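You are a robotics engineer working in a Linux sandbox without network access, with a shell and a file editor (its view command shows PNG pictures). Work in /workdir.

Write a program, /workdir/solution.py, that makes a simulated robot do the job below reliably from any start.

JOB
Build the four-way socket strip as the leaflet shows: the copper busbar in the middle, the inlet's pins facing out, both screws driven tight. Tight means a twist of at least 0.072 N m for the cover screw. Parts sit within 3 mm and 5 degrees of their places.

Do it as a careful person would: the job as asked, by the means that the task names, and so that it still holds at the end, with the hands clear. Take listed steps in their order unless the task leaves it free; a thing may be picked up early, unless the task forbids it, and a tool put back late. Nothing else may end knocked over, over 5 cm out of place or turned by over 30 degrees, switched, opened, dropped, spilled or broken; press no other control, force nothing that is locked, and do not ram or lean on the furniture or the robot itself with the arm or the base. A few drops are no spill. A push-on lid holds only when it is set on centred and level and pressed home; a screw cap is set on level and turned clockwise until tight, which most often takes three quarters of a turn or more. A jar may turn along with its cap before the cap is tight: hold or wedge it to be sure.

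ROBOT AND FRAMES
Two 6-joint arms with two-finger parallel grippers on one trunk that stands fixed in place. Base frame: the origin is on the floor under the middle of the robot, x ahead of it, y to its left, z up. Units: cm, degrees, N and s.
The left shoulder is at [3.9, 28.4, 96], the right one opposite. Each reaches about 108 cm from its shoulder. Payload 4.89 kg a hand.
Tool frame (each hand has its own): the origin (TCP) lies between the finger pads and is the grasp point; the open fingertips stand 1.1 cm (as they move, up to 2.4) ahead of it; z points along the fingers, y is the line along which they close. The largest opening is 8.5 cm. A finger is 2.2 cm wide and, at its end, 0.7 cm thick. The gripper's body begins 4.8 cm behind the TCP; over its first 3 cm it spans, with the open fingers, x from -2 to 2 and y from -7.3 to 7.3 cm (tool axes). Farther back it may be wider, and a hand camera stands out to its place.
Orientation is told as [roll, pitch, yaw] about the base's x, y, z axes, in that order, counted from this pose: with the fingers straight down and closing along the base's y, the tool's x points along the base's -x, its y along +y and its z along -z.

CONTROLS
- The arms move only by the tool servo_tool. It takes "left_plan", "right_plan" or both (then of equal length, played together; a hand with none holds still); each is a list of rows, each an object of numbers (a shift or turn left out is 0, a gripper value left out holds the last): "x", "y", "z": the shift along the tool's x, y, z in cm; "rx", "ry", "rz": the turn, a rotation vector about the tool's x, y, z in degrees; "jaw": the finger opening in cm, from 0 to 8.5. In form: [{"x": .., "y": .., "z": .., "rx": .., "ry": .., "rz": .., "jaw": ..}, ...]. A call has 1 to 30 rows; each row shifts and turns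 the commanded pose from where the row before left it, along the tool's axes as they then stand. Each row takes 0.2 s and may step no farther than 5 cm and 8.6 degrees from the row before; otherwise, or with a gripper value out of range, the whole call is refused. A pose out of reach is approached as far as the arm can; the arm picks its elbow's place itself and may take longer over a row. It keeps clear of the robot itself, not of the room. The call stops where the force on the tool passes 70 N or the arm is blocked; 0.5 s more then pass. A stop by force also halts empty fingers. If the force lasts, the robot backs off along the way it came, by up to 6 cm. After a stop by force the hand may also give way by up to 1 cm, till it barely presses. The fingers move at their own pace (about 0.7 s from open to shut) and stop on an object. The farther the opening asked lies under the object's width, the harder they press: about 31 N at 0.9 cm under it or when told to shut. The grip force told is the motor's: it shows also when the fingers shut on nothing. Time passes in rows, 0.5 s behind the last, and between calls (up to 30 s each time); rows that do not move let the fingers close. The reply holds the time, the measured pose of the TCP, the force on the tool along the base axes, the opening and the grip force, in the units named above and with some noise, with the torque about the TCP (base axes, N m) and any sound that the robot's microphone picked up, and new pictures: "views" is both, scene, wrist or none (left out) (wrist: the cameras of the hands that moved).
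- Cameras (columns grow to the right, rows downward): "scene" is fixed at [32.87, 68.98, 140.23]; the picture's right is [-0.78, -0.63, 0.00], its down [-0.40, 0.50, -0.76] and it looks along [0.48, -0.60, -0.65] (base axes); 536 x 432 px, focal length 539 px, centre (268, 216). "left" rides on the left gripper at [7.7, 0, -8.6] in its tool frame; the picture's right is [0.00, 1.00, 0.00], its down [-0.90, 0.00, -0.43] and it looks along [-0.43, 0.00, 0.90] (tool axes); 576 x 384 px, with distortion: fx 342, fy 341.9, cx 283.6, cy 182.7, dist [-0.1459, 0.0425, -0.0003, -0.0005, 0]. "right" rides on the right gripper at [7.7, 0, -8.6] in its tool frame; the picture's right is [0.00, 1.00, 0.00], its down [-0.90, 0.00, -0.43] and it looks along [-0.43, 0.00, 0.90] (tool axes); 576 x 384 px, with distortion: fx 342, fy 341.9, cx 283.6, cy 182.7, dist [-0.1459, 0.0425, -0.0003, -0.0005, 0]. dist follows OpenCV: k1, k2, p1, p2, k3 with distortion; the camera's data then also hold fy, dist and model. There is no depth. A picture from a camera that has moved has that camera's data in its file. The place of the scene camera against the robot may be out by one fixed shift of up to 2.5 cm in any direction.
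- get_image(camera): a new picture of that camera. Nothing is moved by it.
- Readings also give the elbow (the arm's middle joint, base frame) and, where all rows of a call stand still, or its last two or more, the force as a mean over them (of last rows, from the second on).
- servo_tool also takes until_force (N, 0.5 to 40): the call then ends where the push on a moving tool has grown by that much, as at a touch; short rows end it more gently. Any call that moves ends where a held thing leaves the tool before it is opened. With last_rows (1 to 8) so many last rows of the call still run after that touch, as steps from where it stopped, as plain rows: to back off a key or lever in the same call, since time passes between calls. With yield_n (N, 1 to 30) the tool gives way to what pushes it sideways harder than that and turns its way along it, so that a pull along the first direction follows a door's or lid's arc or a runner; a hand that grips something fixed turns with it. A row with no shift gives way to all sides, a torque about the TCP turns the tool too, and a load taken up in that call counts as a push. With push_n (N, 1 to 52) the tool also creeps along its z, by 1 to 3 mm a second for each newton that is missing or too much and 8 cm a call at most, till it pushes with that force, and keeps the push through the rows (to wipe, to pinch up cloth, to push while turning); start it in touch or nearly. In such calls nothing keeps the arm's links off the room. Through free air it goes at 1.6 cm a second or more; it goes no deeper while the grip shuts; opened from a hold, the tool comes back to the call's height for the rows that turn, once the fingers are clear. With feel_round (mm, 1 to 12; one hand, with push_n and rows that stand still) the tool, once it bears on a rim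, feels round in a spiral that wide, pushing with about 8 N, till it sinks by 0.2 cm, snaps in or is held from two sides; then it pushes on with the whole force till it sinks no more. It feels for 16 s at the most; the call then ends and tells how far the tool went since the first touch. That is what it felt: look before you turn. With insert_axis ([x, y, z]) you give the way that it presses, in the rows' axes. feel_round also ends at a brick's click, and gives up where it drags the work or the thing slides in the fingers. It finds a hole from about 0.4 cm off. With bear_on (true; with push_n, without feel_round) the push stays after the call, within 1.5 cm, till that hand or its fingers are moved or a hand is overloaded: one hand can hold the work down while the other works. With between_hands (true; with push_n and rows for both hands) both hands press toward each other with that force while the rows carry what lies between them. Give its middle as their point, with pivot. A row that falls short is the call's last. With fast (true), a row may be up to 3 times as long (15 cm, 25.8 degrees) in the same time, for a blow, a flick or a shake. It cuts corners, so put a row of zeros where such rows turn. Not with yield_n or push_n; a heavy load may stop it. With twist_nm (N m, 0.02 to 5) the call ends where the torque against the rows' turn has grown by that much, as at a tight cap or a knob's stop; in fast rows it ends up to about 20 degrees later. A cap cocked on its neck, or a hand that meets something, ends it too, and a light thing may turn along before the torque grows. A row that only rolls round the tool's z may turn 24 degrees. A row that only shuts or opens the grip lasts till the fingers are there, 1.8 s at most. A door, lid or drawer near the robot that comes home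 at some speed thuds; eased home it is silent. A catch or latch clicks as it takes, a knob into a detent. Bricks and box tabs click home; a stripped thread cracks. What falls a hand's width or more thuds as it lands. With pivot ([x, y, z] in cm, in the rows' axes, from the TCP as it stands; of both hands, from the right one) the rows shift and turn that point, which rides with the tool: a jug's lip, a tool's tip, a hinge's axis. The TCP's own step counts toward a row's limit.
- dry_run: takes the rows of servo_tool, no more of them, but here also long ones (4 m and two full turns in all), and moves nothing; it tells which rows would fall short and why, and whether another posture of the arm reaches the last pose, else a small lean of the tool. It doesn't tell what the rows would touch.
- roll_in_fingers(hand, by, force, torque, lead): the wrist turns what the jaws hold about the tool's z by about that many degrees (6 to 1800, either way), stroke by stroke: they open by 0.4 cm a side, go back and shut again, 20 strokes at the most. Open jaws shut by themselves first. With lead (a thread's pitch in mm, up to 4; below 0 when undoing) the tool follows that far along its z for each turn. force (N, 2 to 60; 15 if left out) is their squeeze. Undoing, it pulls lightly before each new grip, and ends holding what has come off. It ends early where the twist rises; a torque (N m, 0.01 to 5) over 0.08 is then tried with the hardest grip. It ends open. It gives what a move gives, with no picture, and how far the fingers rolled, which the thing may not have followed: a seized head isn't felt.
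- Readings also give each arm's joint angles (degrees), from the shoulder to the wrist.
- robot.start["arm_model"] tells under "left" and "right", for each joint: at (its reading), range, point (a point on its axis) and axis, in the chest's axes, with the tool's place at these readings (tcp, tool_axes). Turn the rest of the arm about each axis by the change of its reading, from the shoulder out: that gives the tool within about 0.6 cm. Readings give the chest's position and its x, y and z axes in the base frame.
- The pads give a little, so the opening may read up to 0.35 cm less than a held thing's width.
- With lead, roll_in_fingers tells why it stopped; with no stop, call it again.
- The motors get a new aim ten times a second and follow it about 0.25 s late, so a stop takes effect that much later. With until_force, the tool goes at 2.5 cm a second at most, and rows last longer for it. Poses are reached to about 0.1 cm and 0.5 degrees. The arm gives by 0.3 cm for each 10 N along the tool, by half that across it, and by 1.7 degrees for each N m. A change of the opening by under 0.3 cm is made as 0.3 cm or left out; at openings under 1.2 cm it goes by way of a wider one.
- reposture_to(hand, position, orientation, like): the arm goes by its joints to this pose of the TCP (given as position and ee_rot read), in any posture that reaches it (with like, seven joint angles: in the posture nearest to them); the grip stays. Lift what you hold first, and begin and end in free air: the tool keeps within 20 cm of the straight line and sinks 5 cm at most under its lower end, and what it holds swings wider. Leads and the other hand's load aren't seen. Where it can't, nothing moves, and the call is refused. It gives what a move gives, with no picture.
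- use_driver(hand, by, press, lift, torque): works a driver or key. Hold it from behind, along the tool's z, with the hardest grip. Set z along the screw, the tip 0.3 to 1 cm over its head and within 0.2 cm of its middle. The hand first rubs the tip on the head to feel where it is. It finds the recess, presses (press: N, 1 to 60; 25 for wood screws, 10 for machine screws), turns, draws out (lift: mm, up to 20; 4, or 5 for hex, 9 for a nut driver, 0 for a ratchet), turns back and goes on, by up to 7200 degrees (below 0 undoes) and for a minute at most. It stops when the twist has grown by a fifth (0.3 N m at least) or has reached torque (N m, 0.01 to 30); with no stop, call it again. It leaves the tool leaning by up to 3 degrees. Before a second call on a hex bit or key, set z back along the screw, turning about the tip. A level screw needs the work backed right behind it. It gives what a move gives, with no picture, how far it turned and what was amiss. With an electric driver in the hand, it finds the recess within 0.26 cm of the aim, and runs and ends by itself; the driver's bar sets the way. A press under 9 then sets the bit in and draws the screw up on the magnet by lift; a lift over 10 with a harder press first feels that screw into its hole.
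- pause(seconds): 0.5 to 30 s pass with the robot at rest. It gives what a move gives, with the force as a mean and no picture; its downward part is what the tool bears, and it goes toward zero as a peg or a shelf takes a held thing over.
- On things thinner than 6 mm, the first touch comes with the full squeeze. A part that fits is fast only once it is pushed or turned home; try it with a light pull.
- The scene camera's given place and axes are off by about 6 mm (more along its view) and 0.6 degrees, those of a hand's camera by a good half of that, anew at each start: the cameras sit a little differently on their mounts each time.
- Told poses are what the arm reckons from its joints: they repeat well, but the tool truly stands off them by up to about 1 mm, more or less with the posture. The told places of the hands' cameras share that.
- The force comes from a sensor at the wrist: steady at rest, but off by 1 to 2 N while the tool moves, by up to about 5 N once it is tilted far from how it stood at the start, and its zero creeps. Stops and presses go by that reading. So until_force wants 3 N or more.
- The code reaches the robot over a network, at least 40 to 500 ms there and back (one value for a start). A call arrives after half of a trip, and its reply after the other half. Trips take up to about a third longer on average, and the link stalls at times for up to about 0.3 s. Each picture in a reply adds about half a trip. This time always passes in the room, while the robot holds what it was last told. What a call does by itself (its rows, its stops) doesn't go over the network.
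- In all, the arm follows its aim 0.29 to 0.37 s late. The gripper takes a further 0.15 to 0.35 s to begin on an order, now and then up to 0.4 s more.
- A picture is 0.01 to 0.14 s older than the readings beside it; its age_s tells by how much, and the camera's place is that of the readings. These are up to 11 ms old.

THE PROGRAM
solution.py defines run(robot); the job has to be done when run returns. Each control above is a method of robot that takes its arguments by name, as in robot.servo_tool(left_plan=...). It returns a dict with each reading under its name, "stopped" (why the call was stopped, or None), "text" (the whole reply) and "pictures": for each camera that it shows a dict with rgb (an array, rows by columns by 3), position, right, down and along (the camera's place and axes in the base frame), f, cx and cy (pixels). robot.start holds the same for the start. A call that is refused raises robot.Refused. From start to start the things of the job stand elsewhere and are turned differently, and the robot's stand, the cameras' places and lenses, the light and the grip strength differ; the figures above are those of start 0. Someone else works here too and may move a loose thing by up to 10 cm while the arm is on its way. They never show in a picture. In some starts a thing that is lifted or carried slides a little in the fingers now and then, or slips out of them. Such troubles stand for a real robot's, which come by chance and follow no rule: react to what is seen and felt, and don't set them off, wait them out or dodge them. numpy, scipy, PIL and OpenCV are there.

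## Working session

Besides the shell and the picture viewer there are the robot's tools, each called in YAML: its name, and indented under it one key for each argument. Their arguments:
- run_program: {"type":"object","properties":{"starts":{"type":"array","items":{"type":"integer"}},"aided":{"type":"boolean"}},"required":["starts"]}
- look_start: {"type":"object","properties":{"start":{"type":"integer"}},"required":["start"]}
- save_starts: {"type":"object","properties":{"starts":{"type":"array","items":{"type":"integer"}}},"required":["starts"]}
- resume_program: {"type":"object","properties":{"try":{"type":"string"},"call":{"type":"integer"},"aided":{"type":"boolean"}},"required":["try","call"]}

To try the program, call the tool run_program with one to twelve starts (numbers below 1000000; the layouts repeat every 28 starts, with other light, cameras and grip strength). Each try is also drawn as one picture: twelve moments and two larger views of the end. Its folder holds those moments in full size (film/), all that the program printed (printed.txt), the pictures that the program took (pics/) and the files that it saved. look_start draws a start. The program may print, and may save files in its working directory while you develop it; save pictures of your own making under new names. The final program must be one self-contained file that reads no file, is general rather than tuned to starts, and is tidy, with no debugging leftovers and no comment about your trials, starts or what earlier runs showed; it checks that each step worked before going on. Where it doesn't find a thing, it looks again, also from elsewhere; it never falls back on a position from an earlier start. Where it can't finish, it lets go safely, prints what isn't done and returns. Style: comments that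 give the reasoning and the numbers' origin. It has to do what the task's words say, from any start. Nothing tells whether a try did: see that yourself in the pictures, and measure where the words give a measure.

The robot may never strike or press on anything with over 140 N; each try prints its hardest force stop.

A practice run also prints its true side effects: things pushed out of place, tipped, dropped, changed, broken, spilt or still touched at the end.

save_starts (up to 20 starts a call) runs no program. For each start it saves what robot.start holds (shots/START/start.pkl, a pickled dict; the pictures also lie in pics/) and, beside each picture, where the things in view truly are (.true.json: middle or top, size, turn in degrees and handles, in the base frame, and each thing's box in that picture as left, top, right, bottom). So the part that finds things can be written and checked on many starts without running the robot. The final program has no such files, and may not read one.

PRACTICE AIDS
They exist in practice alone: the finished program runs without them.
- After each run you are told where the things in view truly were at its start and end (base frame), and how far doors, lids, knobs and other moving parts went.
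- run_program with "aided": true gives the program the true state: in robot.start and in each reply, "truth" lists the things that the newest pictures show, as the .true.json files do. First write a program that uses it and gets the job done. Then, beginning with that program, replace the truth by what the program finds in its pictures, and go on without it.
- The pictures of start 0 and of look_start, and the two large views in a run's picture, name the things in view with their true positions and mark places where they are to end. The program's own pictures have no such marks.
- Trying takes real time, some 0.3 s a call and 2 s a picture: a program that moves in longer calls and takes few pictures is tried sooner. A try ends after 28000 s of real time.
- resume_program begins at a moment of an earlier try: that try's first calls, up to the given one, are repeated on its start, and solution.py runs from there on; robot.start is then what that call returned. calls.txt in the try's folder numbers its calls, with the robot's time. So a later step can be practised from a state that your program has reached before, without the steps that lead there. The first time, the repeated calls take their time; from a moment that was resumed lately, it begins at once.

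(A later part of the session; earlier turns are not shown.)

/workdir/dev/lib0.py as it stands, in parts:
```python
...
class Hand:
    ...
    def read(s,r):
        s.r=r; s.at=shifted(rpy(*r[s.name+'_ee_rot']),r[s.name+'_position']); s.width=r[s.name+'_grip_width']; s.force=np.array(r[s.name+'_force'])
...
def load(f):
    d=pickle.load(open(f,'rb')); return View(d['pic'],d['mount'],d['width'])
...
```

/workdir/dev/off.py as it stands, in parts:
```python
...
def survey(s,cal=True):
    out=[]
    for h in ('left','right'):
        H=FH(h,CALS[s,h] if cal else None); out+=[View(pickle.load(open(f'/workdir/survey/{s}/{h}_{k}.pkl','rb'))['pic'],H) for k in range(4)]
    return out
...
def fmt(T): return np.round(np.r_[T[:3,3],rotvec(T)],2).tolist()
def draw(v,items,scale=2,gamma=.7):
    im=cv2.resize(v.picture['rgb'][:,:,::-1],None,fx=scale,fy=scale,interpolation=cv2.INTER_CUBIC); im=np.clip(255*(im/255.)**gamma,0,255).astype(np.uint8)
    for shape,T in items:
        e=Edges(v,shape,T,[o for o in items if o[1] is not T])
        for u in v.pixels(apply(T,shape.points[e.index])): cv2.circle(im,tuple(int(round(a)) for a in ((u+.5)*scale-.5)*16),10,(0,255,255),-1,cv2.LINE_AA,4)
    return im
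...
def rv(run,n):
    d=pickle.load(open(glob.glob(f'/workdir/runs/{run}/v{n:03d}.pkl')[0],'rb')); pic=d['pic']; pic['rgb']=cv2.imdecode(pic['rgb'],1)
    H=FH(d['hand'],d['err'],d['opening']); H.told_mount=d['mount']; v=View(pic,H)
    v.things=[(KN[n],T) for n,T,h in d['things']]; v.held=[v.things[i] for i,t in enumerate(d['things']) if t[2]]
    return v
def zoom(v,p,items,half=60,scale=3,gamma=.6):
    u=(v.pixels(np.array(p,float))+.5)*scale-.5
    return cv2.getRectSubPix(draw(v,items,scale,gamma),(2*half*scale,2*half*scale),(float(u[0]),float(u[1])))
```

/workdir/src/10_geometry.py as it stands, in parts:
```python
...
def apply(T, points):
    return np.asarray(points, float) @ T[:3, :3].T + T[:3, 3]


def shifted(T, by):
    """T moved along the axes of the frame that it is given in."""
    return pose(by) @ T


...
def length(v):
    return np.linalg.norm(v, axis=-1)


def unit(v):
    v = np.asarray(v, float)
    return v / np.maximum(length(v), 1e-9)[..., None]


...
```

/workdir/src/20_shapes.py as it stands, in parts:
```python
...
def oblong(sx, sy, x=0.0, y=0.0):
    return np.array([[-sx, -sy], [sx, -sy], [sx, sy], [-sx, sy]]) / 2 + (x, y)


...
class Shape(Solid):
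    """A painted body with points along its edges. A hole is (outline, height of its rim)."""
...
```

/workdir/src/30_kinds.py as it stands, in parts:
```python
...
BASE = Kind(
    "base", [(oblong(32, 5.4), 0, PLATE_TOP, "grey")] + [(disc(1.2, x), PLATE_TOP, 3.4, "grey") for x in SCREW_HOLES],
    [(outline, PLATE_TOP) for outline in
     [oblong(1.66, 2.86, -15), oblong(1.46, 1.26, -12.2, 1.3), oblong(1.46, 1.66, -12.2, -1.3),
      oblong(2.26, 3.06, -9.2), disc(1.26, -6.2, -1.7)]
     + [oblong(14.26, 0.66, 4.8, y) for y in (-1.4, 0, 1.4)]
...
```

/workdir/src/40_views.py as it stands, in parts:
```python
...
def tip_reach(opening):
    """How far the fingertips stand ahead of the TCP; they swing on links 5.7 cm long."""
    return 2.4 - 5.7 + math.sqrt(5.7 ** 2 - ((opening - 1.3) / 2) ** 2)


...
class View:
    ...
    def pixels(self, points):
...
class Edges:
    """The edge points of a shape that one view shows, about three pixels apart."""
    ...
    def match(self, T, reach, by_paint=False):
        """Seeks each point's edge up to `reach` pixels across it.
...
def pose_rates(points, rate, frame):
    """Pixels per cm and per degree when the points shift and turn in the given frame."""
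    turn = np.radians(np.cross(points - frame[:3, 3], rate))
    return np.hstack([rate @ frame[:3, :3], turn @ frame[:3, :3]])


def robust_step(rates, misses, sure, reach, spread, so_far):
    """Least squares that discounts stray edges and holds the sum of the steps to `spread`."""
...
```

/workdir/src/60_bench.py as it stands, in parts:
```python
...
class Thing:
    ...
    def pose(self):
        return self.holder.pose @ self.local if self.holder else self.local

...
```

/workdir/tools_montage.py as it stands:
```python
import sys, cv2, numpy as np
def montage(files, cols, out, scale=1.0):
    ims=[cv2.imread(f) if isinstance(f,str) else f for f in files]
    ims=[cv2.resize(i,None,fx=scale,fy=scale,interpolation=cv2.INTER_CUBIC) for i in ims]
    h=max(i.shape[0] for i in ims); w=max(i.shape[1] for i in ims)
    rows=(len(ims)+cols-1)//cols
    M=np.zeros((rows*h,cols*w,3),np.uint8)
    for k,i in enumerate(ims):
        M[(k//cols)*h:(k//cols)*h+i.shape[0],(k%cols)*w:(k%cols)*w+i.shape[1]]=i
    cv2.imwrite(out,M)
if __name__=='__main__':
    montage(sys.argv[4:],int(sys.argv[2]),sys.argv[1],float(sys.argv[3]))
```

```bash
cd /workdir && sed -n '1,/=== step 12/p' runs/017_start3/log.txt | grep -v ">>" | cut -c1-150 | grep "calibr\|plan\|held\|touch gap\|felt\|seated"
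```

```text
74s c30 p14 calibrated right 0.83 [-0.30 -0.27 -0.40 | 0.0 0.4 -0.0] [76.76 -21.52 74.00 | -0.0 -0.0 -88.8]
104s c43 p20 calibrated left 0.93 [0.22 -0.11 0.28 | 0.4 0.3 0.4] [76.88 -21.46 74.00 | -0.0 -0.0 -89.1]
104s c43 p20 plan brass busbar right tool[0.0, -0.0, 3.12] open 2.2 goal[75.5, -26.3, 77.5] yt[91.0, 0.0]
160s c53 p22 held brass busbar 0.51 [0.10 -0.03 0.00 | -0.0 0.0 -0.0] 0.51 [0.24 -0.03 0.15 | -0.0 -0.7 -0.0]
163s c56 p23 held brass busbar 0.56 [0.10 -0.01 0.00 | -0.0 0.0 -0.0] 0.60 [0.08 -0.01 0.23 | -0.0 -0.9 -0.0]
174s c61 p23 touch gap 0.56 [0.06 -0.08 -0.56 | 0.2 0.0 0.1] [0.5, -1.1, 0.3]
184s c63 p23 felt 0.07 [-0.32 0.18 -0.07 | -0.1 0.9 0.3] [0.8, -0.1, 0.3]
188s c66 p24 seated 0.38 [-0.03 0.09 0.45 | 0.0 0.0 -0.1]
188s c66 p24 plan brass busbar right tool[-0.0, -0.0, 3.12] open 2.2 goal[78.3, -26.3, 77.5] yt[91.0, -0.0]
206s c75 p26 held brass busbar 0.57 [0.06 -0.03 0.00 | -0.0 -0.0 -0.0] 0.56 [0.21 -0.03 0.10 | -0.0 -1.5 -0.0]
209s c78 p27 held brass busbar 0.61 [-0.00 -0.01 0.00 | -0.0 -0.0 -0.1] 0.65 [0.07 -0.01 0.26 | -0.0 -2.1 -0.0]
222s c84 p27 touch gap 0.67 [-0.01 -0.03 -0.67 | 0.1 0.3 -0.1] [0.6, 0.0, 0.2]
234s c86 p27 felt 0.04 [0.13 0.25 -0.04 | -0.0 1.3 1.2] [1.1, -0.4, 0.0]
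238s c89 p28 seated 0.30 [-0.24 0.05 0.18 | -0.0 -0.0 0.4]
238s c89 p28 plan copper busbar right tool[-4.95, -0.0, 3.68] open 2.2 goal[76.7, -31.2, 78.1] yt[91.0, -10.0]
257s c98 p30 held copper busbar 0.23 [0.10 -0.03 0.00 | -0.0 -0.0 -0.1] 0.31 [0.08 -0.03 0.20 | -0.0 -0.3 -0.1]
261s c101 p31 held copper busbar 0.26 [0.09 -0.03 0.00 | -0.0 -0.0 -0.1] 0.31 [0.04 -0.02 0.45 | -0.0 -1.6 -0.0]
266s c103 p31 touch gap 0.56 [-0.11 -0.07 -0.55 | 0.0 0.1 0.1] [0.0, -0.2, -0.6]
286s c105 p31 felt -0.12 [0.04 0.28 0.12 | 0.6 0.1 1.0] [1.6, 1.2, 0.5]
290s c108 p32 seated 0.39 [0.02 0.01 -0.06 | -0.0 -0.0 0.2]
290s c108 p32 plan insert right tool[-0.0, -0.0, 3.14] open 6.7 goal[76.2, -19.6, 77.5] yt[90.0, -0.0]
308s c117 p34 held insert 0.37 [0.11 -0.03 0.00 | -0.0 -0.0 -0.0] 0.59 [0.29 -0.02 0.17 | -0.0 -0.7 0.0]
312s c120 p35 held insert 0.62 [0.00 -0.01 -0.00 | -0.0 0.0 0.0] 0.61 [0.03 -0.01 -0.05 | -0.0 0.4 0.0]
324s c126 p35 touch gap 0.57 [0.01 -0.02 -0.57 | -0.0 -0.1 0.0] [0.3, 0.0, 1.0]
331s c128 p35 felt -0.14 [0.07 0.01 0.14 | 0.2 -0.6 0.6] [0.7, -0.8, 0.8]
335s c131 p36 seated 0.62 [-0.12 0.07 0.26 | -0.0 0.0 -0.4]
335s c131 p36 plan insert right tool[-0.0, -0.0, 3.14] open 6.7 goal[76.0, -24.0, 77.5] yt[-92.0, 0.0]
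354s c140 p38 held insert 0.53 [0.12 -0.02 0.00 | 0.0 -0.0 -0.0] 0.58 [0.03 -0.02 0.15 | 0.0 -1.3 -0.0]
358s c143 p39 held insert 0.53 [-0.00 -0.01 0.00 | 0.0 -0.0 -0.0] 0.58 [-0.34 -0.01 0.13 | 0.0 4.5 -0.0]
370s c149 p39 touch gap 0.74 [-0.02 0.02 -0.74 | 0.1 -0.1 0.0] [0.1, -0.4, 1.2]
377s c151 p39 felt 0.03 [0.19 0.07 -0.03 | -0.4 -0.0 0.0] [0.1, -0.3, 1.3]
381s c154 p40 seated 0.77 [0.11 -0.03 -0.05 | -0.0 -0.0 0.1]
381s c154 p40 plan insert right tool[-1.46, -0.0, 3.39] open 6.7 goal[75.6, -29.6, 77.8] yt[88.0, -20.0]
400s c163 p42 held insert 0.49 [0.14 -0.02 0.00 | -0.0 -0.0 0.0] 0.58 [-0.44 -0.03 0.11 | -0.0 5.5 -0.0]
404s c166 p43 held insert 0.44 [-0.00 -0.01 0.00 | -0.0 -0.0 0.0] 0.48 [-0.56 -0.01 0.10 | -0.0 5.5 0.0]
411s c169 p43 touch gap 0.64 [-0.18 -0.06 -0.62 | -0.1 -0.3 0.1] [-0.5, 0.2, 1.0]
418s c171 p43 felt -0.08 [0.40 -0.07 -0.06 | 0.1 -0.7 0.1] [-0.1, 0.2, 0.6]
423s c174 p44 seated 0.71 [-0.01 0.07 -0.12 | 0.0 -0.0 0.1]
423s c174 p44 plan insert right tool[-0.0, -0.0, 3.14] open 6.7 goal[75.6, -32.6, 77.5] yt[-92.0, 0.0]
444s c183 p46 held insert 0.52 [0.15 -0.00 0.00 | -0.0 -0.0 0.0] 0.58 [0.06 -0.02 0.14 | -0.0 -1.3 0.0]
448s c186 p47 held insert 0.52 [-0.00 -0.00 0.00 | -0.0 -0.0 0.0] 0.58 [-0.35 -0.01 0.13 | -0.0 4.4 0.0]
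458s c191 p47 touch gap 0.68 [-0.02 -0.00 -0.68 | 0.2 -0.0 0.1] [0.4, 0.0, 1.5]
465s c193 p47 felt 0.01 [0.11 -0.13 -0.01 | 0.3 -0.0 0.1] [0.3, -0.2, 0.6]
470s c196 p48 seated 0.43 [0.05 0.15 0.12 | 0.0 0.0 -0.1]
470s c196 p48 plan shutter right tool[-0.0, -0.0, 2.72] open 5.0 goal[75.7, -23.7, 79.1] yt[88.0, -0.0]
491s c206 p50 held shutter 0.14 [-0.06 0.03 0.00 | 0.0 -0.0 0.0] 0.41 [0.20 -0.01 0.51 | 0.0 -2.7 -0.0]
495s c209 p51 held shutter 0.36 [0.01 -0.00 -0.00 | 0.0 -0.0 -0.0] 0.37 [0.06 0.00 -0.10 | 0.0 0.4 -0.0]
508s c215 p51 touch gap -0.11 [0.08 -0.03 0.11 | 0.1 0.2 0.1] [0.5, 0.1, 0.7]
512s c218 p52 seated 0.94 [0.02 0.11 -0.18 | 0.0 0.0 0.0]
512s c218 p52 plan shutter right tool[0.0, 0.0, 2.72] open 5.0 goal[75.2, -32.7, 79.1] yt[88.0, -0.0]
528s c227 p54 held shutter 0.06 [0.05 0.01 0.00 | 0.0 -0.0 -0.0] 0.26 [0.22 -0.01 0.21 | -0.0 -3.1 -0.0]
532s c230 p55 held shutter 0.40 [0.01 0.00 -0.00 | -0.0 -0.0 -0.0] 0.49 [0.03 -0.04 -0.06 | -0.0 0.3 0.0]
542s c234 p55 touch gap -0.14 [0.07 -0.02 0.15 | 0.1 0.3 -0.0] [-0.3, -0.4, 1.1]
546s c237 p56 seated 0.95 [-0.05 0.10 -0.08 | 0.0 -0.0 -0.0]
546s c237 p56 plan shutter right tool[-0.0, 0.65, 2.97] open 4.6 goal[74.7, -28.2, 79.4] yt[-3.0, -10.0]
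563s c246 p58 held shutter 0.66 [0.06 -0.04 0.00 | -0.0 0.0 -0.0] 0.62 [-0.08 -0.02 0.36 | -0.0 -2.2 0.0]
566s c249 p59 held shutter 0.68 [0.01 -0.01 0.00 | -0.0 -0.0 0.0] 0.68 [-0.06 -0.01 0.25 | -0.0 -2.3 -0.0]
571s c250 p59 touch gap -0.04 [-0.04 0.05 0.05 | -0.3 0.3 0.0] [-0.5, 0.0, 1.3]
575s c253 p60 seated 0.83 [0.06 -0.07 0.02 | -0.0 0.0 0.3]
575s c253 p60 plan shutter right tool[0.0, -0.0, 2.72] open 5.0 goal[75.7, -19.5, 79.1] yt[88.0, -0.0]
594s c262 p62 held shutter 0.33 [0.12 0.01 0.00 | 0.0 -0.0 -0.0] 0.45 [-0.02 -0.03 0.31 | 0.0 -2.7 -0.0]
597s c265 p63 held shutter 0.38 [-0.00 0.00 0.00 | -0.0 -0.0 0.0] 0.48 [-0.08 -0.05 0.22 | -0.0 -2.4 0.0]
610s c271 p63 touch gap 0.29 [-0.02 -0.01 -0.29 | 0.1 -0.0 -0.2] [0.1, 0.2, 1.3]
624s c273 p63 felt 0.10 [0.16 -0.03 -0.10 | -0.0 0.8 0.2] [0.3, 0.1, 0.8]
628s c276 p64 seated 0.96 [0.04 0.04 -0.03 | -0.0 -0.0 -0.2]
```

```bash
cd /workdir && export OMP_NUM_THREADS=1 OPENBLAS_NUM_THREADS=1 && cat > tmp/v1.py <<'EOF'
exec(open('/workdir/dev/off.py').read())
ims=[]
for run,n in (('017_start0',33),('017_start3',65),('017_start3',12),('017_start0',17)):
    v=rv(run,n); w=v.hand.opening; tip=tip_reach(w)
    pads=Shape([(oblong(2.2,0.7,0,s*(w+.7)/2),tip-3.75,tip,'black') for s in(-1,1)])
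    im=draw(v,[(pads,v.tool)],2,.55); ims.append(im); print(v.hand.name,w,fmt(v.hand.mount_error))
cv2.imwrite('tmp/a.png',cv2.resize(np.vstack([np.hstack(ims[:2]),np.hstack(ims[2:])]),None,fx=.8,fy=.8,interpolation=cv2.INTER_AREA))
EOF
python3 tmp/v1.py
```

```text
left 6.72 [0.29, 0.1, 0.18, -0.06, 0.24, 0.05]
right 3.16 [-0.3, -0.27, -0.4, 0.01, 0.37, -0.03]
right 8.53 [0.0, 0.0, 0.0, 0.0, 0.0, 0.0]
left 8.52 [0.0, 0.0, 0.0, 0.0, 0.0, 0.0]
```

View /workdir/tmp/a.png

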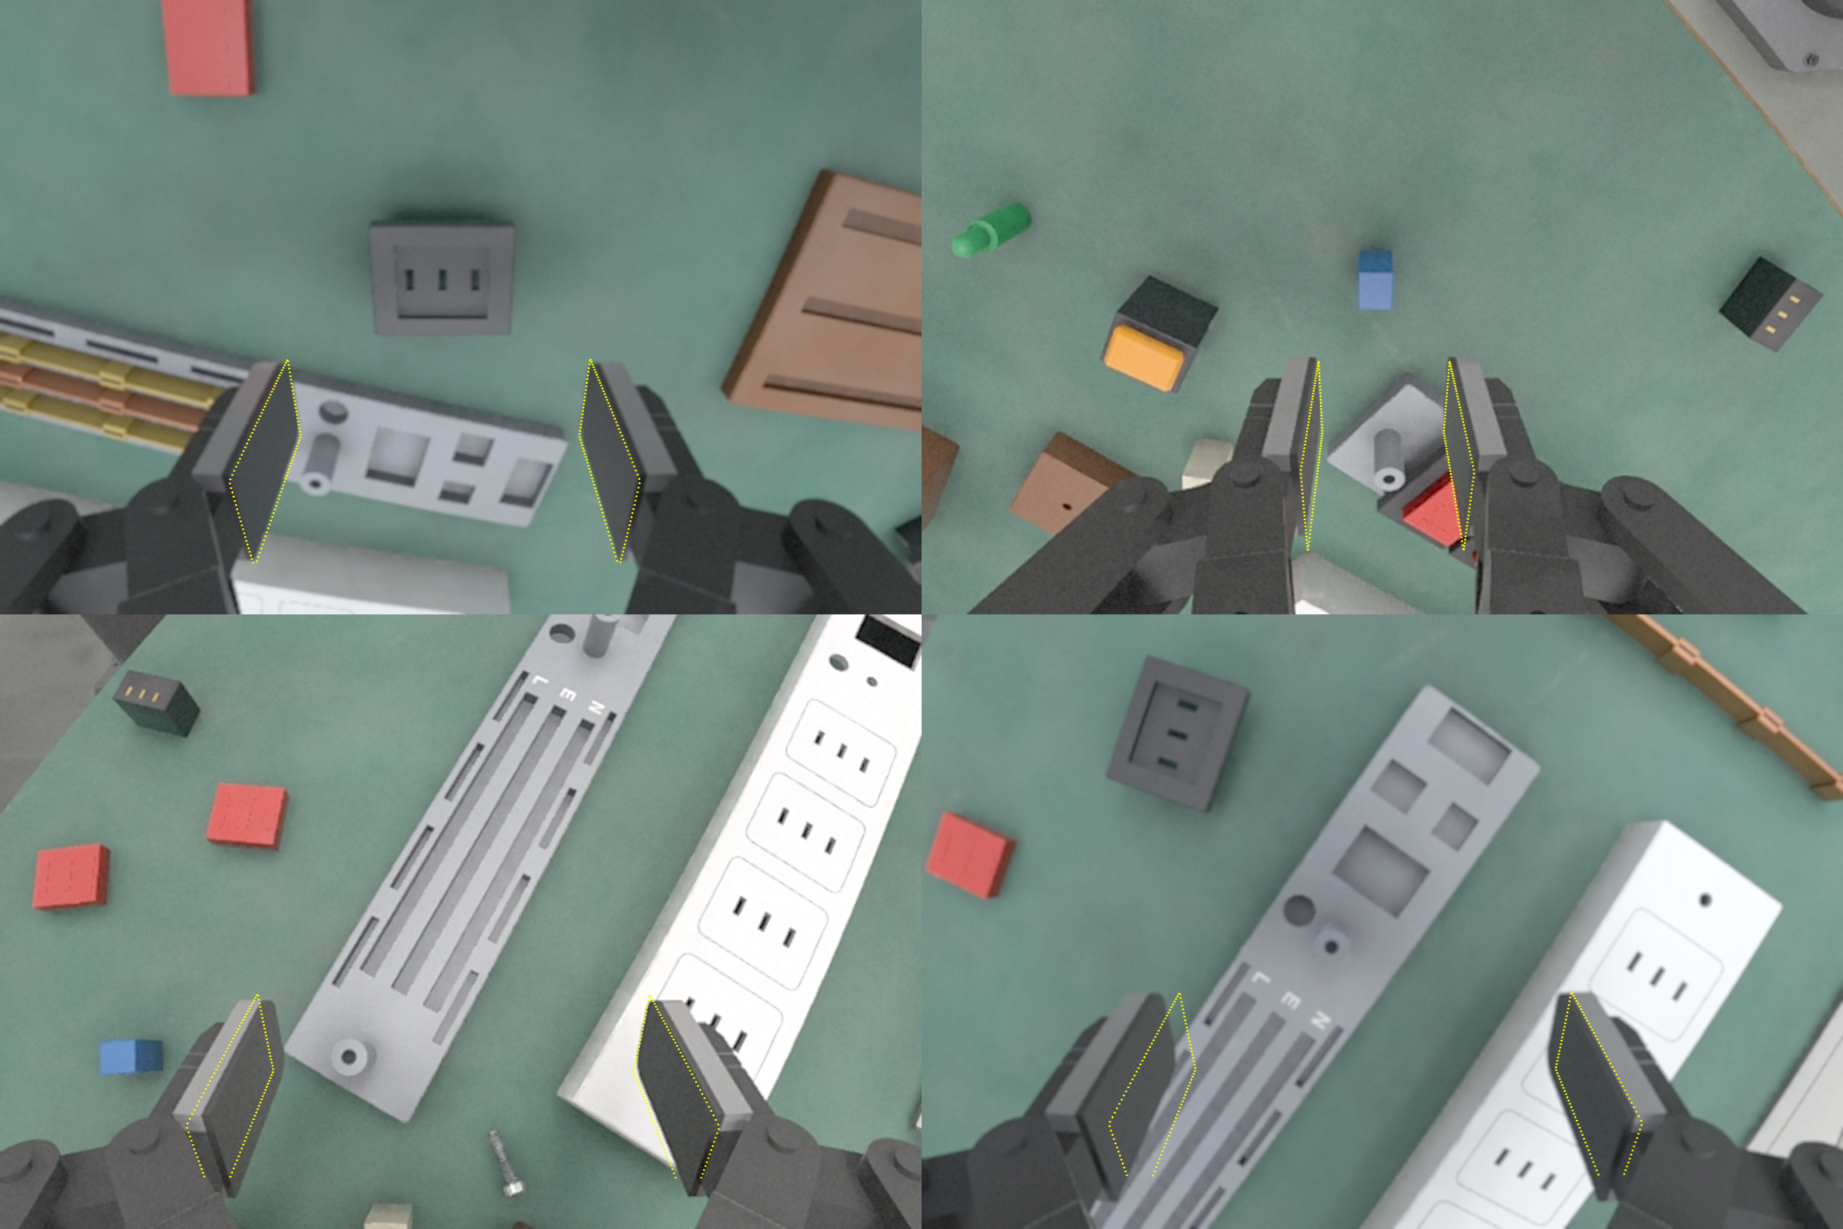

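```bash
cd /workdir && export OMP_NUM_THREADS=1 OPENBLAS_NUM_THREADS=1 && cat > tmp/v1.py <<'EOF'
exec(open('/workdir/dev/off.py').read())
ims=[]
for run,n in (('017_start3',1),('017_start3',65),('017_start3',90)):
    v=rv(run,n); w=v.hand.opening; tip=tip_reach(w); print(v.hand.name,w)
    for s in (-1,):
        p=apply(v.tool,(0.3,s*(w/2+.4),tip-1.4))
        ims.append(zoom(v,p,[],70,4,.5))
cv2.imwrite('tmp/a.png',np.hstack(ims))
EOF
python3 tmp/v1.py
```

```text
left 8.53
right 3.16
right 2.64
```

View /workdir/tmp/a.png

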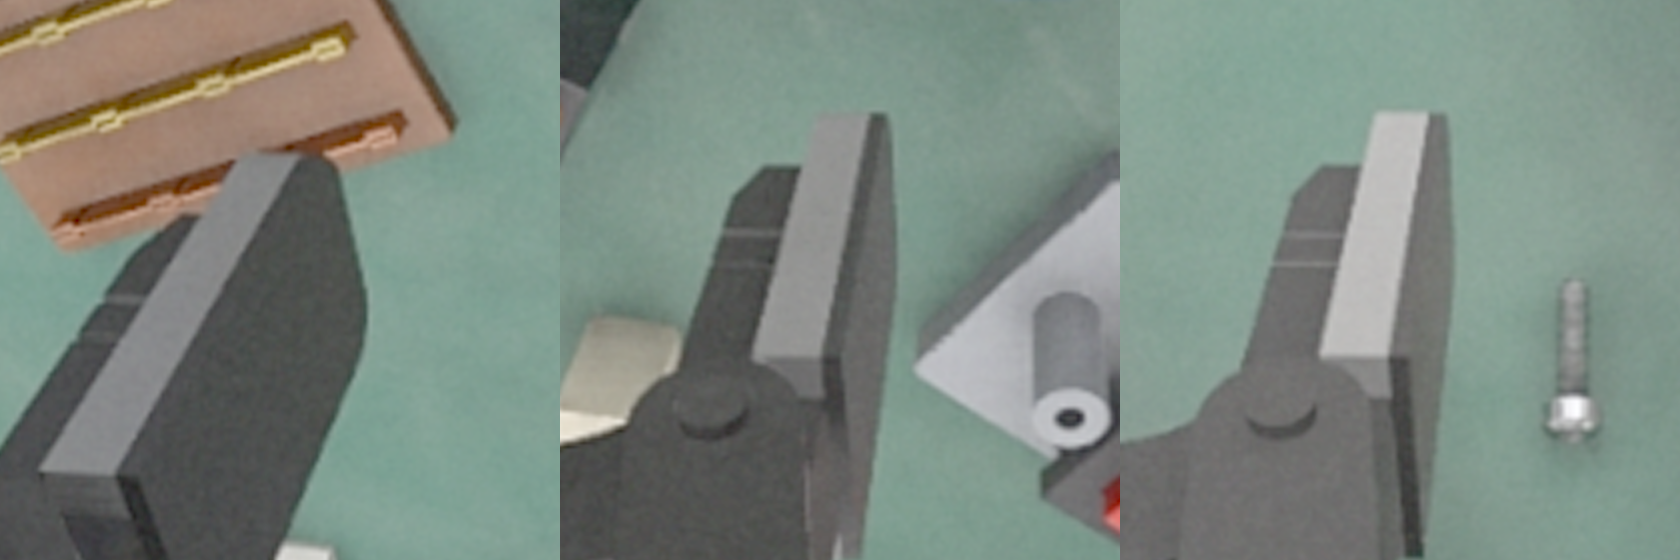

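```bash
cd /workdir && export OMP_NUM_THREADS=1 OPENBLAS_NUM_THREADS=1 && cat > tmp/fid.py <<'EOF'
exec(open('/workdir/dev/off.py').read())
from scipy.optimize import least_squares
def fid_points(p,w=8.52):
    x,a,b,zf,zb=p; P=[];Tn=[]
    for s in(-1,1):
        for y in (a,b):
            for z in np.linspace(zb+.3,zf-.3,24): P.append((x,s*(w/2+y),z)); Tn.append((0,0,1))
        for z in (zf,zb):
            for y in np.linspace(a+.1,b-.1,5): P.append((x,s*(w/2+y),z)); Tn.append((0,1,0))
    return np.array(P),np.array(Tn,float)
def measure(v,p,reach):
    P,Tn=fid_points(p); W=apply(v.tool,P); at=v.pixels(W); al=unit(v.pixels(apply(v.tool,P+.01*Tn))-at); ac=np.c_[-al[:,1],al[:,0]]
    st=np.arange(-reach-1,reach+1.1,.25); L=(at[:,None]+st[:,None]*ac[:,None]).astype(np.float32)
    pr=cv2.remap(v.image,L,None,cv2.INTER_CUBIC); sl=length(pr[:,4:]-pr[:,:-4]); st=st[2:-2]
    k=np.argmax(sl*np.exp(-.5*(st/reach)**2)[None]**.5,1); k=np.clip(k,1,len(st)-2); i=np.arange(len(k))
    d=st[k]+.25*np.clip(.5*(sl[i,k-1]-sl[i,k+1])/np.minimum(sl[i,k-1]-2*sl[i,k]+sl[i,k+1],-1e-6),-1,1)
    return at+d[:,None]*ac,ac,np.clip((sl[i,k]-2)/8,0,1)
p0=np.array([1.1,.15,.7,1.1,-2.65])
if __name__=='__main__':
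  res=[]
  for s in range(28):
    vs=survey(s)
    for views in (vs[:4],vs[4:]):
        H=views[0].hand; D0=H.mount_error.copy(); q=np.zeros(6); p=p0.copy()
        for reach in (4,3,2,2):
            M=[measure(v,p,reach) for v in views]
            def r(x):
                H.mount_error=D0@pose(x[:3],x[3:6]); P,_=fid_points(x[6:]); o=[]
                for v,(u,ac,su) in zip(views,M): o.append(((v.pixels(apply(v.tool,P))-u)*ac).sum(1)*np.sqrt(su)/2)
                return np.r_[np.concatenate(o),x[:3]/.1,x[3:6]/.15,(x[6:]-p0)/[.03,.2,.2,.3,.3]]
            x=least_squares(r,np.r_[q,p],loss='soft_l1',f_scale=.2).x; r(x); q,p=x[:6],x[6:]
        res.append(np.r_[q,p,np.median(np.abs(r(x)[:-11]))*2])
  res=np.array(res); np.set_printoptions(precision=3); print(np.median(res,0)); print(1.48*np.median(np.abs(res-np.median(res,0)),0)); print(res[:8])
EOF
time python3 tmp/fid.py
```

```text
[-0.007 -0.002  0.003  0.004 -0.014 -0.101  1.1    0.184  0.7    0.948 -2.637  0.117]
[0.07  0.012 0.004 0.022 0.03  0.1   0.001 0.074 0.073 0.178 0.083 0.037]
[[ 0.009  0.     0.002  0.027  0.005 -0.073  1.1    0.184  0.708  0.845 -2.594  0.146]
 [ 0.014 -0.041 -0.004 -0.001 -0.002  0.004  1.098  0.123  0.628  0.781 -2.625  0.108]
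 [ 0.079  0.011  0.005 -0.021 -0.094 -0.053  1.101  0.248  0.769  0.982 -2.512  0.118]
 [ 0.004 -0.009 -0.004  0.118 -0.027 -0.25   1.099  0.021  0.522  1.349 -2.783  0.119]
 [-0.031  0.005  0.004  0.001 -0.038 -0.016  1.101  0.218  0.735  0.91  -2.567  0.096]
 [-0.029 -0.057 -0.005 -0.015 -0.015 -0.034  1.098  0.067  0.563  0.955 -2.622  0.095]
 [ 0.05  -0.008  0.003 -0.013 -0.009 -0.195  1.1    0.183  0.692  0.799 -2.644  0.075]
 [ 0.121 -0.009 -0.005  0.039 -0.162 -0.144  1.099  0.062  0.561  1.167 -2.696  0.104]]
real	0m15.030s
user	0m14.551s
sys	0m0.349s
```

```bash
cd /workdir && export OMP_NUM_THREADS=1 OPENBLAS_NUM_THREADS=1 && cat > tmp/fid2.py <<'EOF'
exec(open('/workdir/dev/off.py').read())
from scipy.optimize import least_squares
np.set_printoptions(precision=3)
def fid_points(p,w):
    x,a,b,zf,zb=p; P=[];Tn=[];E=[]; t=tip_reach(w)
    for s in(-1,1):
        for e,y in enumerate((a,b)):
            for z in np.linspace(zb+.3,zf-.3,16): P.append((x,s*(w/2+y),z+t)); Tn.append((0,0,1)); E.append(e)
        for e,z in enumerate((zf,zb)):
            for y in np.linspace(a+.1,b-.1,5): P.append((x,s*(w/2+y),z+t)); Tn.append((0,1,0)); E.append(2+e)
    return np.array(P),np.array(Tn,float),np.array(E)
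def measure(v,p,reach):
    P,Tn,E=fid_points(p,v.w); W=apply(v.tool,P); at=v.pixels(W); al=unit(v.pixels(apply(v.tool,P+.01*Tn))-at); ac=np.c_[-al[:,1],al[:,0]]
    st=np.arange(-reach-1,reach+1.1,.25); L=(at[:,None]+st[:,None]*ac[:,None]).astype(np.float32)
    pr=cv2.remap(v.image,L,None,cv2.INTER_CUBIC); sl=length(pr[:,4:]-pr[:,:-4]); st=st[2:-2]
    k=np.argmax(np.sqrt(sl)*np.exp(-.5*(st/reach)**2)[None],1); k=np.clip(k,1,len(st)-2); i=np.arange(len(k))
    d=st[k]+.25*np.clip(.5*(sl[i,k-1]-sl[i,k+1])/np.minimum(sl[i,k-1]-2*sl[i,k]+sl[i,k+1],-1e-6),-1,1)
    return at+d[:,None]*ac,ac,np.clip((sl[i,k]-2)/8,0,1)
p0=np.array([1.1,.18,.7,-.1,-3.74])
for run in ('016_start0','017_start0','017_start3'):
    n=len(glob.glob(f'runs/{run}/v*.pkl')); V=[rv(run,k) for k in range(1,n+1)]
    for hn in ('left','right'):
        vs=[v for v in V if v.hand.name==hn]; D0=vs[-1].hand.mount_error.copy(); vs=[v for v in vs if not v.held]
        for v in vs: v.w=v.hand.opening
        if len({round(v.w) for v in vs})<3: continue
        H=vs[0].hand; H.mount_error=D0
        for v in vs: v.hand=H
        q=np.zeros(6); p=p0.copy()
        for reach in (5,4,3,2,2):
            M=[measure(v,p,reach) for v in vs]
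            def r(x):
                H.mount_error=D0@pose(x[:3],x[3:6]); o=[]
                for v,(u,ac,su) in zip(vs,M): o.append(((v.pixels(apply(v.tool,fid_points(x[6:],v.w)[0]))-u)*ac).sum(1)*np.sqrt(su)/2)
                return np.r_[np.concatenate(o),x[:3]/.1,x[3:6]/.1,(x[6:]-p0)/[.001,.2,.2,.3,.3]]
            x=least_squares(r,np.r_[q,p],loss='soft_l1',f_scale=.2).x; o=r(x)[:-11]*2; q,p=x[:6],x[6:]
        print(run,hn,fmt(D0),'dq',q,'p',p,'med',np.median(np.abs(o)).round(2))
        o=o.reshape(len(vs),-1); E=fid_points(p,8)[2]; half=np.arange(len(E))>=len(E)//2
        for v,oo in sorted(zip(vs,o),key=lambda t:t[0].w)[::3]: print('   ',v.w,np.array([np.median(oo[(E==e)&(half==h)]) for h in (0,1) for e in range(4)]).round(1))
EOF
time python3 tmp/fid2.py
```

```text
016_start0 left [0.31, 0.07, 0.16, -0.19, 0.18, 0.17] dq [ 0.031  0.097  0.021 -0.027 -0.142 -0.06 ] p [ 1.1    0.15   0.667 -0.319 -3.723] med 0.2
    0.6 [ 0.2  0.3  0.3  0.7 -0.2 -0.2  0.2  0.7]
    2.16 [ 0.2  0.2  0.5  0.5 -0.2 -0.4  0.2  0.7]
    3.2 [-0.2 -0.1  0.1  0.5  0.1  0.   0.2  0.5]
    5.24 [-0.3 -0.2 -0.3  0.3  0.3  0.2 -0.4  0.2]
    5.32 [ 0.2 -0.1  0.2  0.4  0.  -0.  -0.2  0.3]
    6.72 [-0.  -0.  -0.3 -0.   0.1  0.1 -0.2 -0.1]
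    8.52 [ 0.1 -0.  -0.3 -0.5 -0.1  0.  -0.1 -0.5]
    8.52 [-0.  -0.1  0.  -0.2 -0.2 -0.   0.5 -0.8]
    8.52 [ 0.   0.  -0.3 -0.5 -0.1 -0.  -0.2 -0.7]
016_start0 right [-0.17, 0.18, -0.62, 0.14, -0.27, -0.24] dq [ 0.051 -0.055 -0.008  0.004 -0.003  0.007] p [ 1.1    0.146  0.655 -0.292 -3.68 ] med 0.12
    3.6 [ 0.2  0.1  0.2  1.  -0.1 -0.   0.3  0.4]
    5.0 [ 0.  -0.   0.2  0.5  0.  -0.   0.1  0.3]
    6.6 [-0.1 -0.1  0.1  0.3  0.1  0.1 -0.3  0.2]
    8.52 [-0.  -0.  -0.2 -0.2  0.  -0.1 -0.3 -0.2]
    8.52 [-0.  -0.   0.8 -0.1  0.1 -0.   0.  -0.2]
    8.52 [-0.  -0.  -0.1 -0.1  0.   0.  -0.5 -0.1]
017_start0 left [0.29, 0.1, 0.18, -0.06, 0.24, 0.05] dq [ 0.047  0.05   0.023 -0.25  -0.197  0.047] p [ 1.1    0.142  0.658 -0.336 -3.732] med 0.2
    0.64 [0.1 0.1 0.1 1.  0.1 0.1 0.2 1. ]
    2.16 [ 0.4  0.3  0.3  0.7 -0.3 -0.4  0.2  0.7]
    6.72 [-0.2 -0.1  0.5  0.2  0.2  0.1 -0.2  0.2]
    8.52 [-0.1 -0.  -0.4 -0.2  0.  -0.1 -0.2 -0.4]
    8.52 [-0.1 -0.1  0.1 -0.2 -0.2 -0.   0.5 -0.3]
    8.52 [-0.   0.  -0.3 -0.3  0.  -0.  -0.2 -0.2]
017_start3 right [-0.3, -0.27, -0.4, 0.01, 0.37, -0.03] dq [ 0.08   0.179  0.106  0.039 -0.172  0.067] p [ 1.1    0.161  0.672 -0.13  -3.881] med 0.18
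    0.65 [-0.3 -0.3  0.3  0.   0.2  0.4  0.5  0. ]
    1.77 [-0.1 -0.   0.3  0.   0.1  0.1  0.1  0. ]
    2.2 [-0.3 -0.2  0.4  0.   0.4  0.4  0.5  0. ]
    2.64 [ 0.2  0.1  0.2  0.  -0.2 -0.1  0.4  0. ]
    3.16 [ 0.2  0.1 -0.   0.  -0.1 -0.1 -0.4  0.1]
    3.35 [ 0.2  0.2 -0.2  0.  -0.2 -0.2  0.2  0. ]
    3.56 [ 0.2  0.1 -0.1  0.  -0.1 -0.1 -0.   0. ]
    4.84 [ 0.1  0.2  0.1  0.  -0.  -0.   0.2  0. ]
    4.96 [ 0.2  0.1 -0.4  0.  -0.1 -0.1 -0.4  0. ]
    5.21 [-0.  -0.1 -0.3  0.   0.1  0.2 -0.3  0. ]
    6.48 [ 0.2  0.2 -0.2  0.  -0.2 -0.3 -0.4  0. ]
    6.73 [-0.3 -0.4  0.1  0.1  0.4  0.3 -0.1  0. ]
    8.53 [-0.1 -0.1  0.   0.   0.1 -0.1 -0.2  0.3]
    8.53 [-0.1 -0.  -0.3  0.   0.1 -0.1 -0.2  0. ]
    8.53 [-0.   0.  -0.2  0.   0.  -0.1 -0.4  0. ]
    8.53 [-0.1 -0.1  0.1  0.3 -0.  -0.1  0.2  0. ]
real	0m15.176s
user	0m14.207s
sys	0m0.861s
```

```bash
cd /workdir && export OMP_NUM_THREADS=1 OPENBLAS_NUM_THREADS=1 && cat > tmp/fid3.py <<'EOF'
exec(open('/workdir/dev/off.py').read())
np.set_printoptions(precision=3)
def find_fingers(views,Z=(-3.72,-0.31)):
    view=views[0]
    slopes=[np.mean([np.sqrt(length(cv2.Sobel(v.image,-1,*order))) for v in views],0) for order in ((1,0),(0,1))]
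    tip=tip_reach(8.52); Yv=8.52/2+np.array([0.15,0.66]); Z=np.array(Z)+tip
    long_edges=[(1.1,s*y,z) for s in(-1,1) for y in Yv for z in np.linspace(*Z,14)[1:-1]]
    ends=[(1.1,s*y,z) for s in(-1,1) for y in np.linspace(*Yv,8)[1:-1] for z in Z]
    best=np.zeros(3)
    for step in (0.04,0.01):
        shifts=best+step*np.array([*itertools.product(range(-10,11),repeat=3)])
        score=sum(cv2.remap(sl,view.pixels(apply(view.tool,np.array(pts)+shifts[:,None])).astype(np.float32),None,cv2.INTER_CUBIC).mean(1) for sl,pts in zip(slopes,(long_edges,ends)))
        best=shifts[np.argmax(score)]
        if step>.03: far=length(shifts-best)>.2; ratio=score[far].max()/score.max()
    return best,ratio
def calibrate2(hand, shape, T, views, own=0.05):
    n=len(views)
    spread = (1, 1, 0.001, 0.01, 0.01, 5) + (0.5, 0.5, 0.8, 0.6, 0.6, 0.6)+(own,)*3*n
    so_far = np.zeros(len(spread))
    for reach, by_paint in [(25, True), (20, True), (12, True), (8, True), (5, False), (3, False)] + 3 * [(2, False)]:
        matches = []
        for k,view in enumerate(views):
            Tk=shifted(T,so_far[12+3*k:15+3*k]); edges=Edges(view, shape, Tk)
            if len(edges.index) > 8:
                points, rate, misses, sure = edges.match(Tk, reach, by_paint)
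                rates = np.hstack([pose_rates(points, rate, T), -pose_rates(points, rate, edges.view.camera),np.kron(np.eye(n)[k],rate)])
                matches.append((rates, misses, sure))
        rates, misses, sure = map(np.concatenate, zip(*matches))
        step = robust_step(rates*2.5, misses*2.5, sure, reach*2.5, spread, so_far)
        T = T @ pose(step[:3], step[3:6])
        hand.mount_error = hand.mount_error @ pose(step[6:9], step[9:12])
        so_far += step
    return T, float(np.mean(sure * (np.abs(misses) < 1))), so_far[12:].reshape(-1,3)
if __name__=='__main__':
  for run in ('016_start0','017_start0','017_start3'):
    V=[rv(run,k) for k in range(1,21)]; base=[T for k,T in V[8].things if k is BASE][0]
    for hn in ('left','right'):
        vs=[v for v in V if v.hand.name==hn]; H=vs[0].hand
        for v in vs: v.hand=H
        for own in (1e-4,.05,.15):
            H.mount_error=np.eye(4); T,a,sh=calibrate2(H,BASE,base,vs[4:],own)
            print(run,hn,own,f'{a:.2f}',fmt(H.mount_error),*find_fingers(vs),'own',np.abs(sh).max(0))
  R=[]
  for s in range(28):
    vs=survey(s)
    for views in (vs[:4],vs[4:]):
        b,r=find_fingers(views); R.append(np.r_[b,r])
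  R=np.array(R); print(np.median(R,0),R.std(0),R.min(0),R.max(0))
EOF
time python3 tmp/fid3.py
```

```text
016_start0 left 0.0001 0.91 [0.31, 0.05, 0.18, -0.24, 0.19, 0.38] [ 0.11 -0.03  0.02] 0.7856778 own [0. 0. 0.]
016_start0 left 0.05 0.92 [0.36, 0.11, 0.18, -0.07, 0.05, 0.02] [0.08 0.03 0.01] 0.76471305 own [0.026 0.023 0.022]
016_start0 left 0.15 0.92 [0.36, 0.11, 0.18, -0.06, 0.04, 0.0] [0.07 0.03 0.02] 0.76597023 own [0.032 0.026 0.04 ]
016_start0 right 0.0001 0.90 [-0.17, 0.19, -0.61, 0.17, -0.27, -0.39] [-0.07 -0.03  0.03] 0.7833775 own [0. 0. 0.]
016_start0 right 0.05 0.90 [-0.19, 0.22, -0.61, 0.24, -0.21, -0.32] [-0.08 -0.05  0.02] 0.78410774 own [0.036 0.016 0.024]
016_start0 right 0.15 0.90 [-0.2, 0.2, -0.6, 0.22, -0.19, -0.31] [-0.08 -0.05  0.04] 0.791186 own [0.047 0.017 0.039]
017_start0 left 0.0001 0.91 [0.29, 0.1, 0.18, -0.08, 0.24, 0.14] [ 0.08 -0.01  0.01] 0.7796466 own [0. 0. 0.]
017_start0 left 0.05 0.93 [0.37, 0.1, 0.19, -0.07, 0.01, 0.07] [0.08 0.03 0.01] 0.7717033 own [0.038 0.024 0.015]
017_start0 left 0.15 0.94 [0.37, 0.1, 0.19, -0.06, 0.0, 0.06] [0.08 0.03 0.01] 0.7759766 own [0.04  0.023 0.027]
017_start0 right 0.0001 0.91 [-0.17, 0.23, -0.61, 0.27, -0.28, -0.2] [-0.1  -0.05  0.03] 0.8175438 own [0. 0. 0.]
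017_start0 right 0.05 0.91 [-0.19, 0.21, -0.61, 0.24, -0.23, -0.28] [-0.08 -0.05  0.02] 0.7895403 own [0.034 0.02  0.025]
017_start0 right 0.15 0.91 [-0.2, 0.2, -0.6, 0.22, -0.2, -0.3] [-0.08 -0.05  0.03] 0.7929116 own [0.045 0.022 0.037]
017_start3 left 0.0001 0.92 [0.26, -0.09, 0.28, 0.43, 0.16, 0.7] [-0.04  0.03 -0.04] 0.8257382 own [0. 0. 0.]
017_start3 left 0.05 0.94 [0.19, -0.14, 0.3, 0.28, 0.33, 0.26] [-0.03  0.05  0.01] 0.71972096 own [0.026 0.033 0.043]
017_start3 left 0.15 0.94 [0.19, -0.14, 0.3, 0.26, 0.34, 0.28] [-0.03  0.04  0.02] 0.71269685 own [0.027 0.035 0.064]
017_start3 right 0.0001 0.84 [-0.38, -0.27, -0.4, -0.0, 0.59, -0.42] [ 0.23 -0.04  0.14] 0.7918919 own [0. 0. 0.]
017_start3 right 0.05 0.93 [-0.17, -0.1, -0.43, 0.41, 0.09, 0.01] [0.14 0.02 0.08] 0.8115751 own [0.055 0.052 0.064]
017_start3 right 0.15 0.93 [-0.17, -0.08, -0.43, 0.44, 0.09, 0.04] [0.12 0.03 0.09] 0.7724308 own [0.053 0.064 0.078]
[ 0.03  -0.025 -0.03   0.78 ] [0.127 0.09  0.066 0.029] [-0.23  -0.26  -0.27   0.708] [0.34 0.15 0.09 0.84]
real	0m30.781s
user	0m30.119s
sys	0m0.956s
```

```bash
cd /workdir && python3 - <<'EOF'
import json,glob
S={}
for f in glob.glob('shots/*/pics/*.true.json')+glob.glob('runs/*/pics/*.true.json'):
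    for t in json.load(open(f))['things']:
        S.setdefault(t['name'],t)
for k,t in S.items(): print(t)
EOF
cat dev/meas3.py | head -30; ls runs/017_start3 | head -5; ls runs/017_start3/pics | tail -4
```

```text
{'name': 'strip base', 'centre': [76.9, -21.5, 75.7], 'size': [32.0, 5.4, 3.4], 'yaw': -89.0, 'tilt': 0, 'foot_top_z': [74.0, 77.4], 'box': [244, 125, 295, 230]}
{'name': 'brass busbar', 'centre': [74.5, 12.0, 75.2], 'size': [14.2, 0.6, 1.6], 'yaw': -71.0, 'tilt': 0, 'foot_top_z': [74.4, 76.0], 'box': [239, 261, 247, 324]}
{'name': 'copper busbar', 'centre': [81.3, 14.4, 75.2], 'size': [14.2, 0.6, 1.6], 'yaw': -71.0, 'tilt': 0, 'foot_top_z': [74.4, 76.0], 'box': [204, 264, 210, 328]}
{'name': 'socket insert', 'centre': [65.6, 2.1, 75.1], 'size': [4.0, 4.7, 2.3], 'yaw': 160.0, 'tilt': 0, 'foot_top_z': [74.0, 76.3], 'box': [284, 247, 312, 276]}
{'name': 'safety shutter', 'centre': [67.6, -30.3, 74.5], 'size': [2.6, 3.0, 1.0], 'yaw': 114.0, 'tilt': 0, 'foot_top_z': [74.0, 75.0], 'box': [310, 152, 325, 163]}
{'name': 'power inlet', 'centre': [60.7, -28.0, 75.2], 'size': [1.6, 2.8, 2.4], 'yaw': -77.0, 'tilt': 0, 'foot_top_z': [74.0, 76.4], 'box': [338, 161, 348, 172]}
{'name': 'overload cutout', 'centre': [81.4, -41.0, 75.8], 'size': [1.4, 1.6, 3.7], 'yaw': 29.0, 'tilt': 0, 'foot_top_z': [74.0, 77.7], 'box': [269, 111, 276, 125]}
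{'name': 'surge block', 'centre': [69.6, -40.9, 75.1], 'size': [1.4, 1.2, 2.2], 'yaw': 37.0, 'tilt': 0, 'foot_top_z': [74.0, 76.2], 'box': [314, 121, 321, 132]}
{'name': 'rocker unit', 'centre': [76.1, -46.0, 75.9], 'size': [2.2, 3.0, 3.8], 'yaw': 10.0, 'tilt': 0, 'foot_top_z': [74.0, 77.8], 'box': [292, 99, 301, 117]}
exec(open('/workdir/dev/meas2.py').read().split('if __name__==\'__main__\':\n    D=CAL')[0])
def pfit(build,place,views,Ds,x0,sig,reaches=(6,4,3,2,2,2),names=None):
    """build(x)->Shape with same sample count (spacing frozen by trick), place(x,k)->pose"""
    x0=np.array(x0,float); x=x0.copy(); sig=np.array(sig,float)
    for reach in reaches:
        sh=build(x); Cs=lambda x:[inverse(v.told@D)@place(x,k) for k,(v,D) in enumerate(zip(views,Ds))]
        M=[v.match(sh,C,reach,D) for v,C,D in zip(views,Cs(x),Ds)]
        from scipy.spatial import cKDTree
        def res(y):
            s2=build(y); P=sh.points
            if len(s2.points)==len(P): P=s2.points
            else:
                _,j=cKDTree(np.c_[s2.points,s2.tangents,s2.face1]).query(np.c_[P,sh.tangents,sh.face1]); P=s2.points[j]
            return np.concatenate([((v.pixels(apply(C,P[i]))-t)*n).sum(1) for v,C,(i,t,n,w) in zip(views,Cs(y),M)])
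        w0=np.concatenate([m[3] for m in M]); r=res(x); J=np.array([(res(x+e*1e-3)-r)/1e-3 for e in np.eye(len(x))]).T; J=np.clip(J,-200,200); dx=np.zeros(len(x))
        for it in range(6):
            w=w0/(1+((r+J@dx)/(reach*.25))**2); dx=np.linalg.solve(J.T@(J*w[:,None])+np.diag(1/sig**2),-J.T@(w*r)-(x-x0)/sig**2)
        x=x+dx
    print(np.round(x,3),'inl',((np.abs(r)<.7)*(w0>.3)).mean().round(2)); return x
def over(v,sh,T,D,half,k):
    im=draw(v,[(sh,T)],D,k); c=(np.array([sh.points.min(0),sh.points.max(0)]).mean(0)); u=v.pixels(apply(inverse(v.told@D)@T,c))*k
    im=cv2.getRectSubPix(im,(2*half*k,2*half*k),(float(u[0]),float(u[1]))); return np.clip(255*(im/255.)**.7,0,255).astype(np.uint8)
def V(f,name='right'):
    d=pickle.load(open(f'/workdir/runs/{f}.pkl','rb'))
    st=pickle.load(open('/workdir/shots/0/start.pkl','rb')); mount=inverse(down(*st[name+'_position']))@camT(st['pictures'][name])
    return View(d['pic'],mount,d.get('width',8.5))
if __name__=='__main__':
    np.set_printoptions(suppress=True,linewidth=200); D=CAL['right']; out=[]
    vs=[V(f'014_start0/screw{k}') for k in range(3)]
    def screw(x): return Shape([(disc(x[0]),0,x[1],''),(disc(x[2]),x[1],x[1]+x[3],'')],spacing=.08)
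calls.txt
film
film.png
log.txt
pics
490_right.json
490_right.png
492_right.json
492_right.png
```

```bash
cd /workdir && export OMP_NUM_THREADS=1 OPENBLAS_NUM_THREADS=1 && cat > tmp/dims.py <<'EOF'
exec(open('/workdir/tmp/fid3.py').read().split("if __name__")[0])
for run in ('017_start0','017_start3'):
    V=[rv(run,k) for k in range(1,21)]; base=[T for k,T in V[8].things if k is BASE][0]
    for hn in ('left','right'):
        vs=[v for v in V if v.hand.name==hn][4:]; H=vs[0].hand
        for v in vs: v.hand=H
        H.mount_error=np.eye(4); T,a,sh=calibrate2(H,BASE,base,vs,.1)
        P=BASE.points; hole=length(BASE.brighter)>0; z=P[:,2]; horiz=np.abs(BASE.tangents[:,2])<.5
        outer=((np.abs(P[:,0])>15.95)|(np.abs(P[:,1])>2.65))&~hole
        side=np.where(np.abs(BASE.face1[:,2:])<.5,BASE.face1,0)
        G={'zfoot':(outer&horiz&(z<.1))[:,None]*UP,'ztop':(outer&horiz&(z>.9))[:,None]*UP,'zboss':((z>3.3)&horiz)[:,None]*UP,
           'wide':outer[:,None]*side*Y,'long':outer[:,None]*side*X,'holes':(hole&(z<2))[:,None]*BASE.brighter,'bossd':(~outer&~hole)[:,None]*side,'bosshole':(hole&(z>2))[:,None]*BASE.brighter}
        n=len(vs); M=[]
        for k,v in enumerate(vs):
            Tk=shifted(T,sh[k]); e=Edges(v,BASE,Tk); pts,rate,mis,su=e.match(Tk,3)
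            M.append((np.hstack([np.array([(rate*(g[e.index]@T[:3,:3].T)).sum(1) for g in G.values()]).T,pose_rates(pts,rate,T),-pose_rates(pts,rate,v.camera),np.kron(np.eye(n)[k],rate)]),mis,su))
        R,m,su=map(np.concatenate,zip(*M)); sp=(.3,)*len(G)+(1,1,.001,.01,.01,5)+(.5,.5,.8,.6,.6,.6)+(.1,)*3*n
        st=robust_step(R*4,m*4,su,8,sp,np.zeros(len(sp)))
        print(run,hn,' '.join(f'{k} {x:.3f}' for k,x in zip(G,st)))
EOF
python3 tmp/dims.py
```

```text
017_start0 left zfoot 0.811 ztop 0.014 zboss -0.026 wide 0.002 long 0.014 holes -0.004 bossd -0.005 bosshole -0.001
017_start0 right zfoot 0.065 ztop -0.004 zboss -0.054 wide 0.004 long 0.025 holes 0.002 bossd -0.009 bosshole 0.012
017_start3 left zfoot 0.102 ztop 0.002 zboss -0.038 wide -0.004 long -0.004 holes 0.004 bossd -0.007 bosshole 0.017
017_start3 right zfoot 0.035 ztop 0.002 zboss -0.073 wide 0.001 long 0.033 holes 0.003 bossd -0.012 bosshole 0.002
```

```bash
cd /workdir && grep get_image runs/017_start3/calls.txt | head -9 | tr '\n' ';'; cat > solution.py <<'EOF'
def run(robot):
    r = robot.get_image(camera='right')
    seen = set()
    for t in r['truth']:
        if t['name'] not in seen and any(k in t['name'] for k in ('screw', 'cover', 'lens', 'rack', 'holder')):
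            seen.add(t['name']); print({k: v for k, v in t.items() if k != 'box'})
EOF
```

```text
3 5.5 s get_image;5 8.8 s get_image;7 11.6 s get_image;9 14.8 s get_image;12 21.5 s get_image;14 24.7 s get_image;16 27.6 s get_image;18 30.8 s get_image;20 56.4 s get_image;
```

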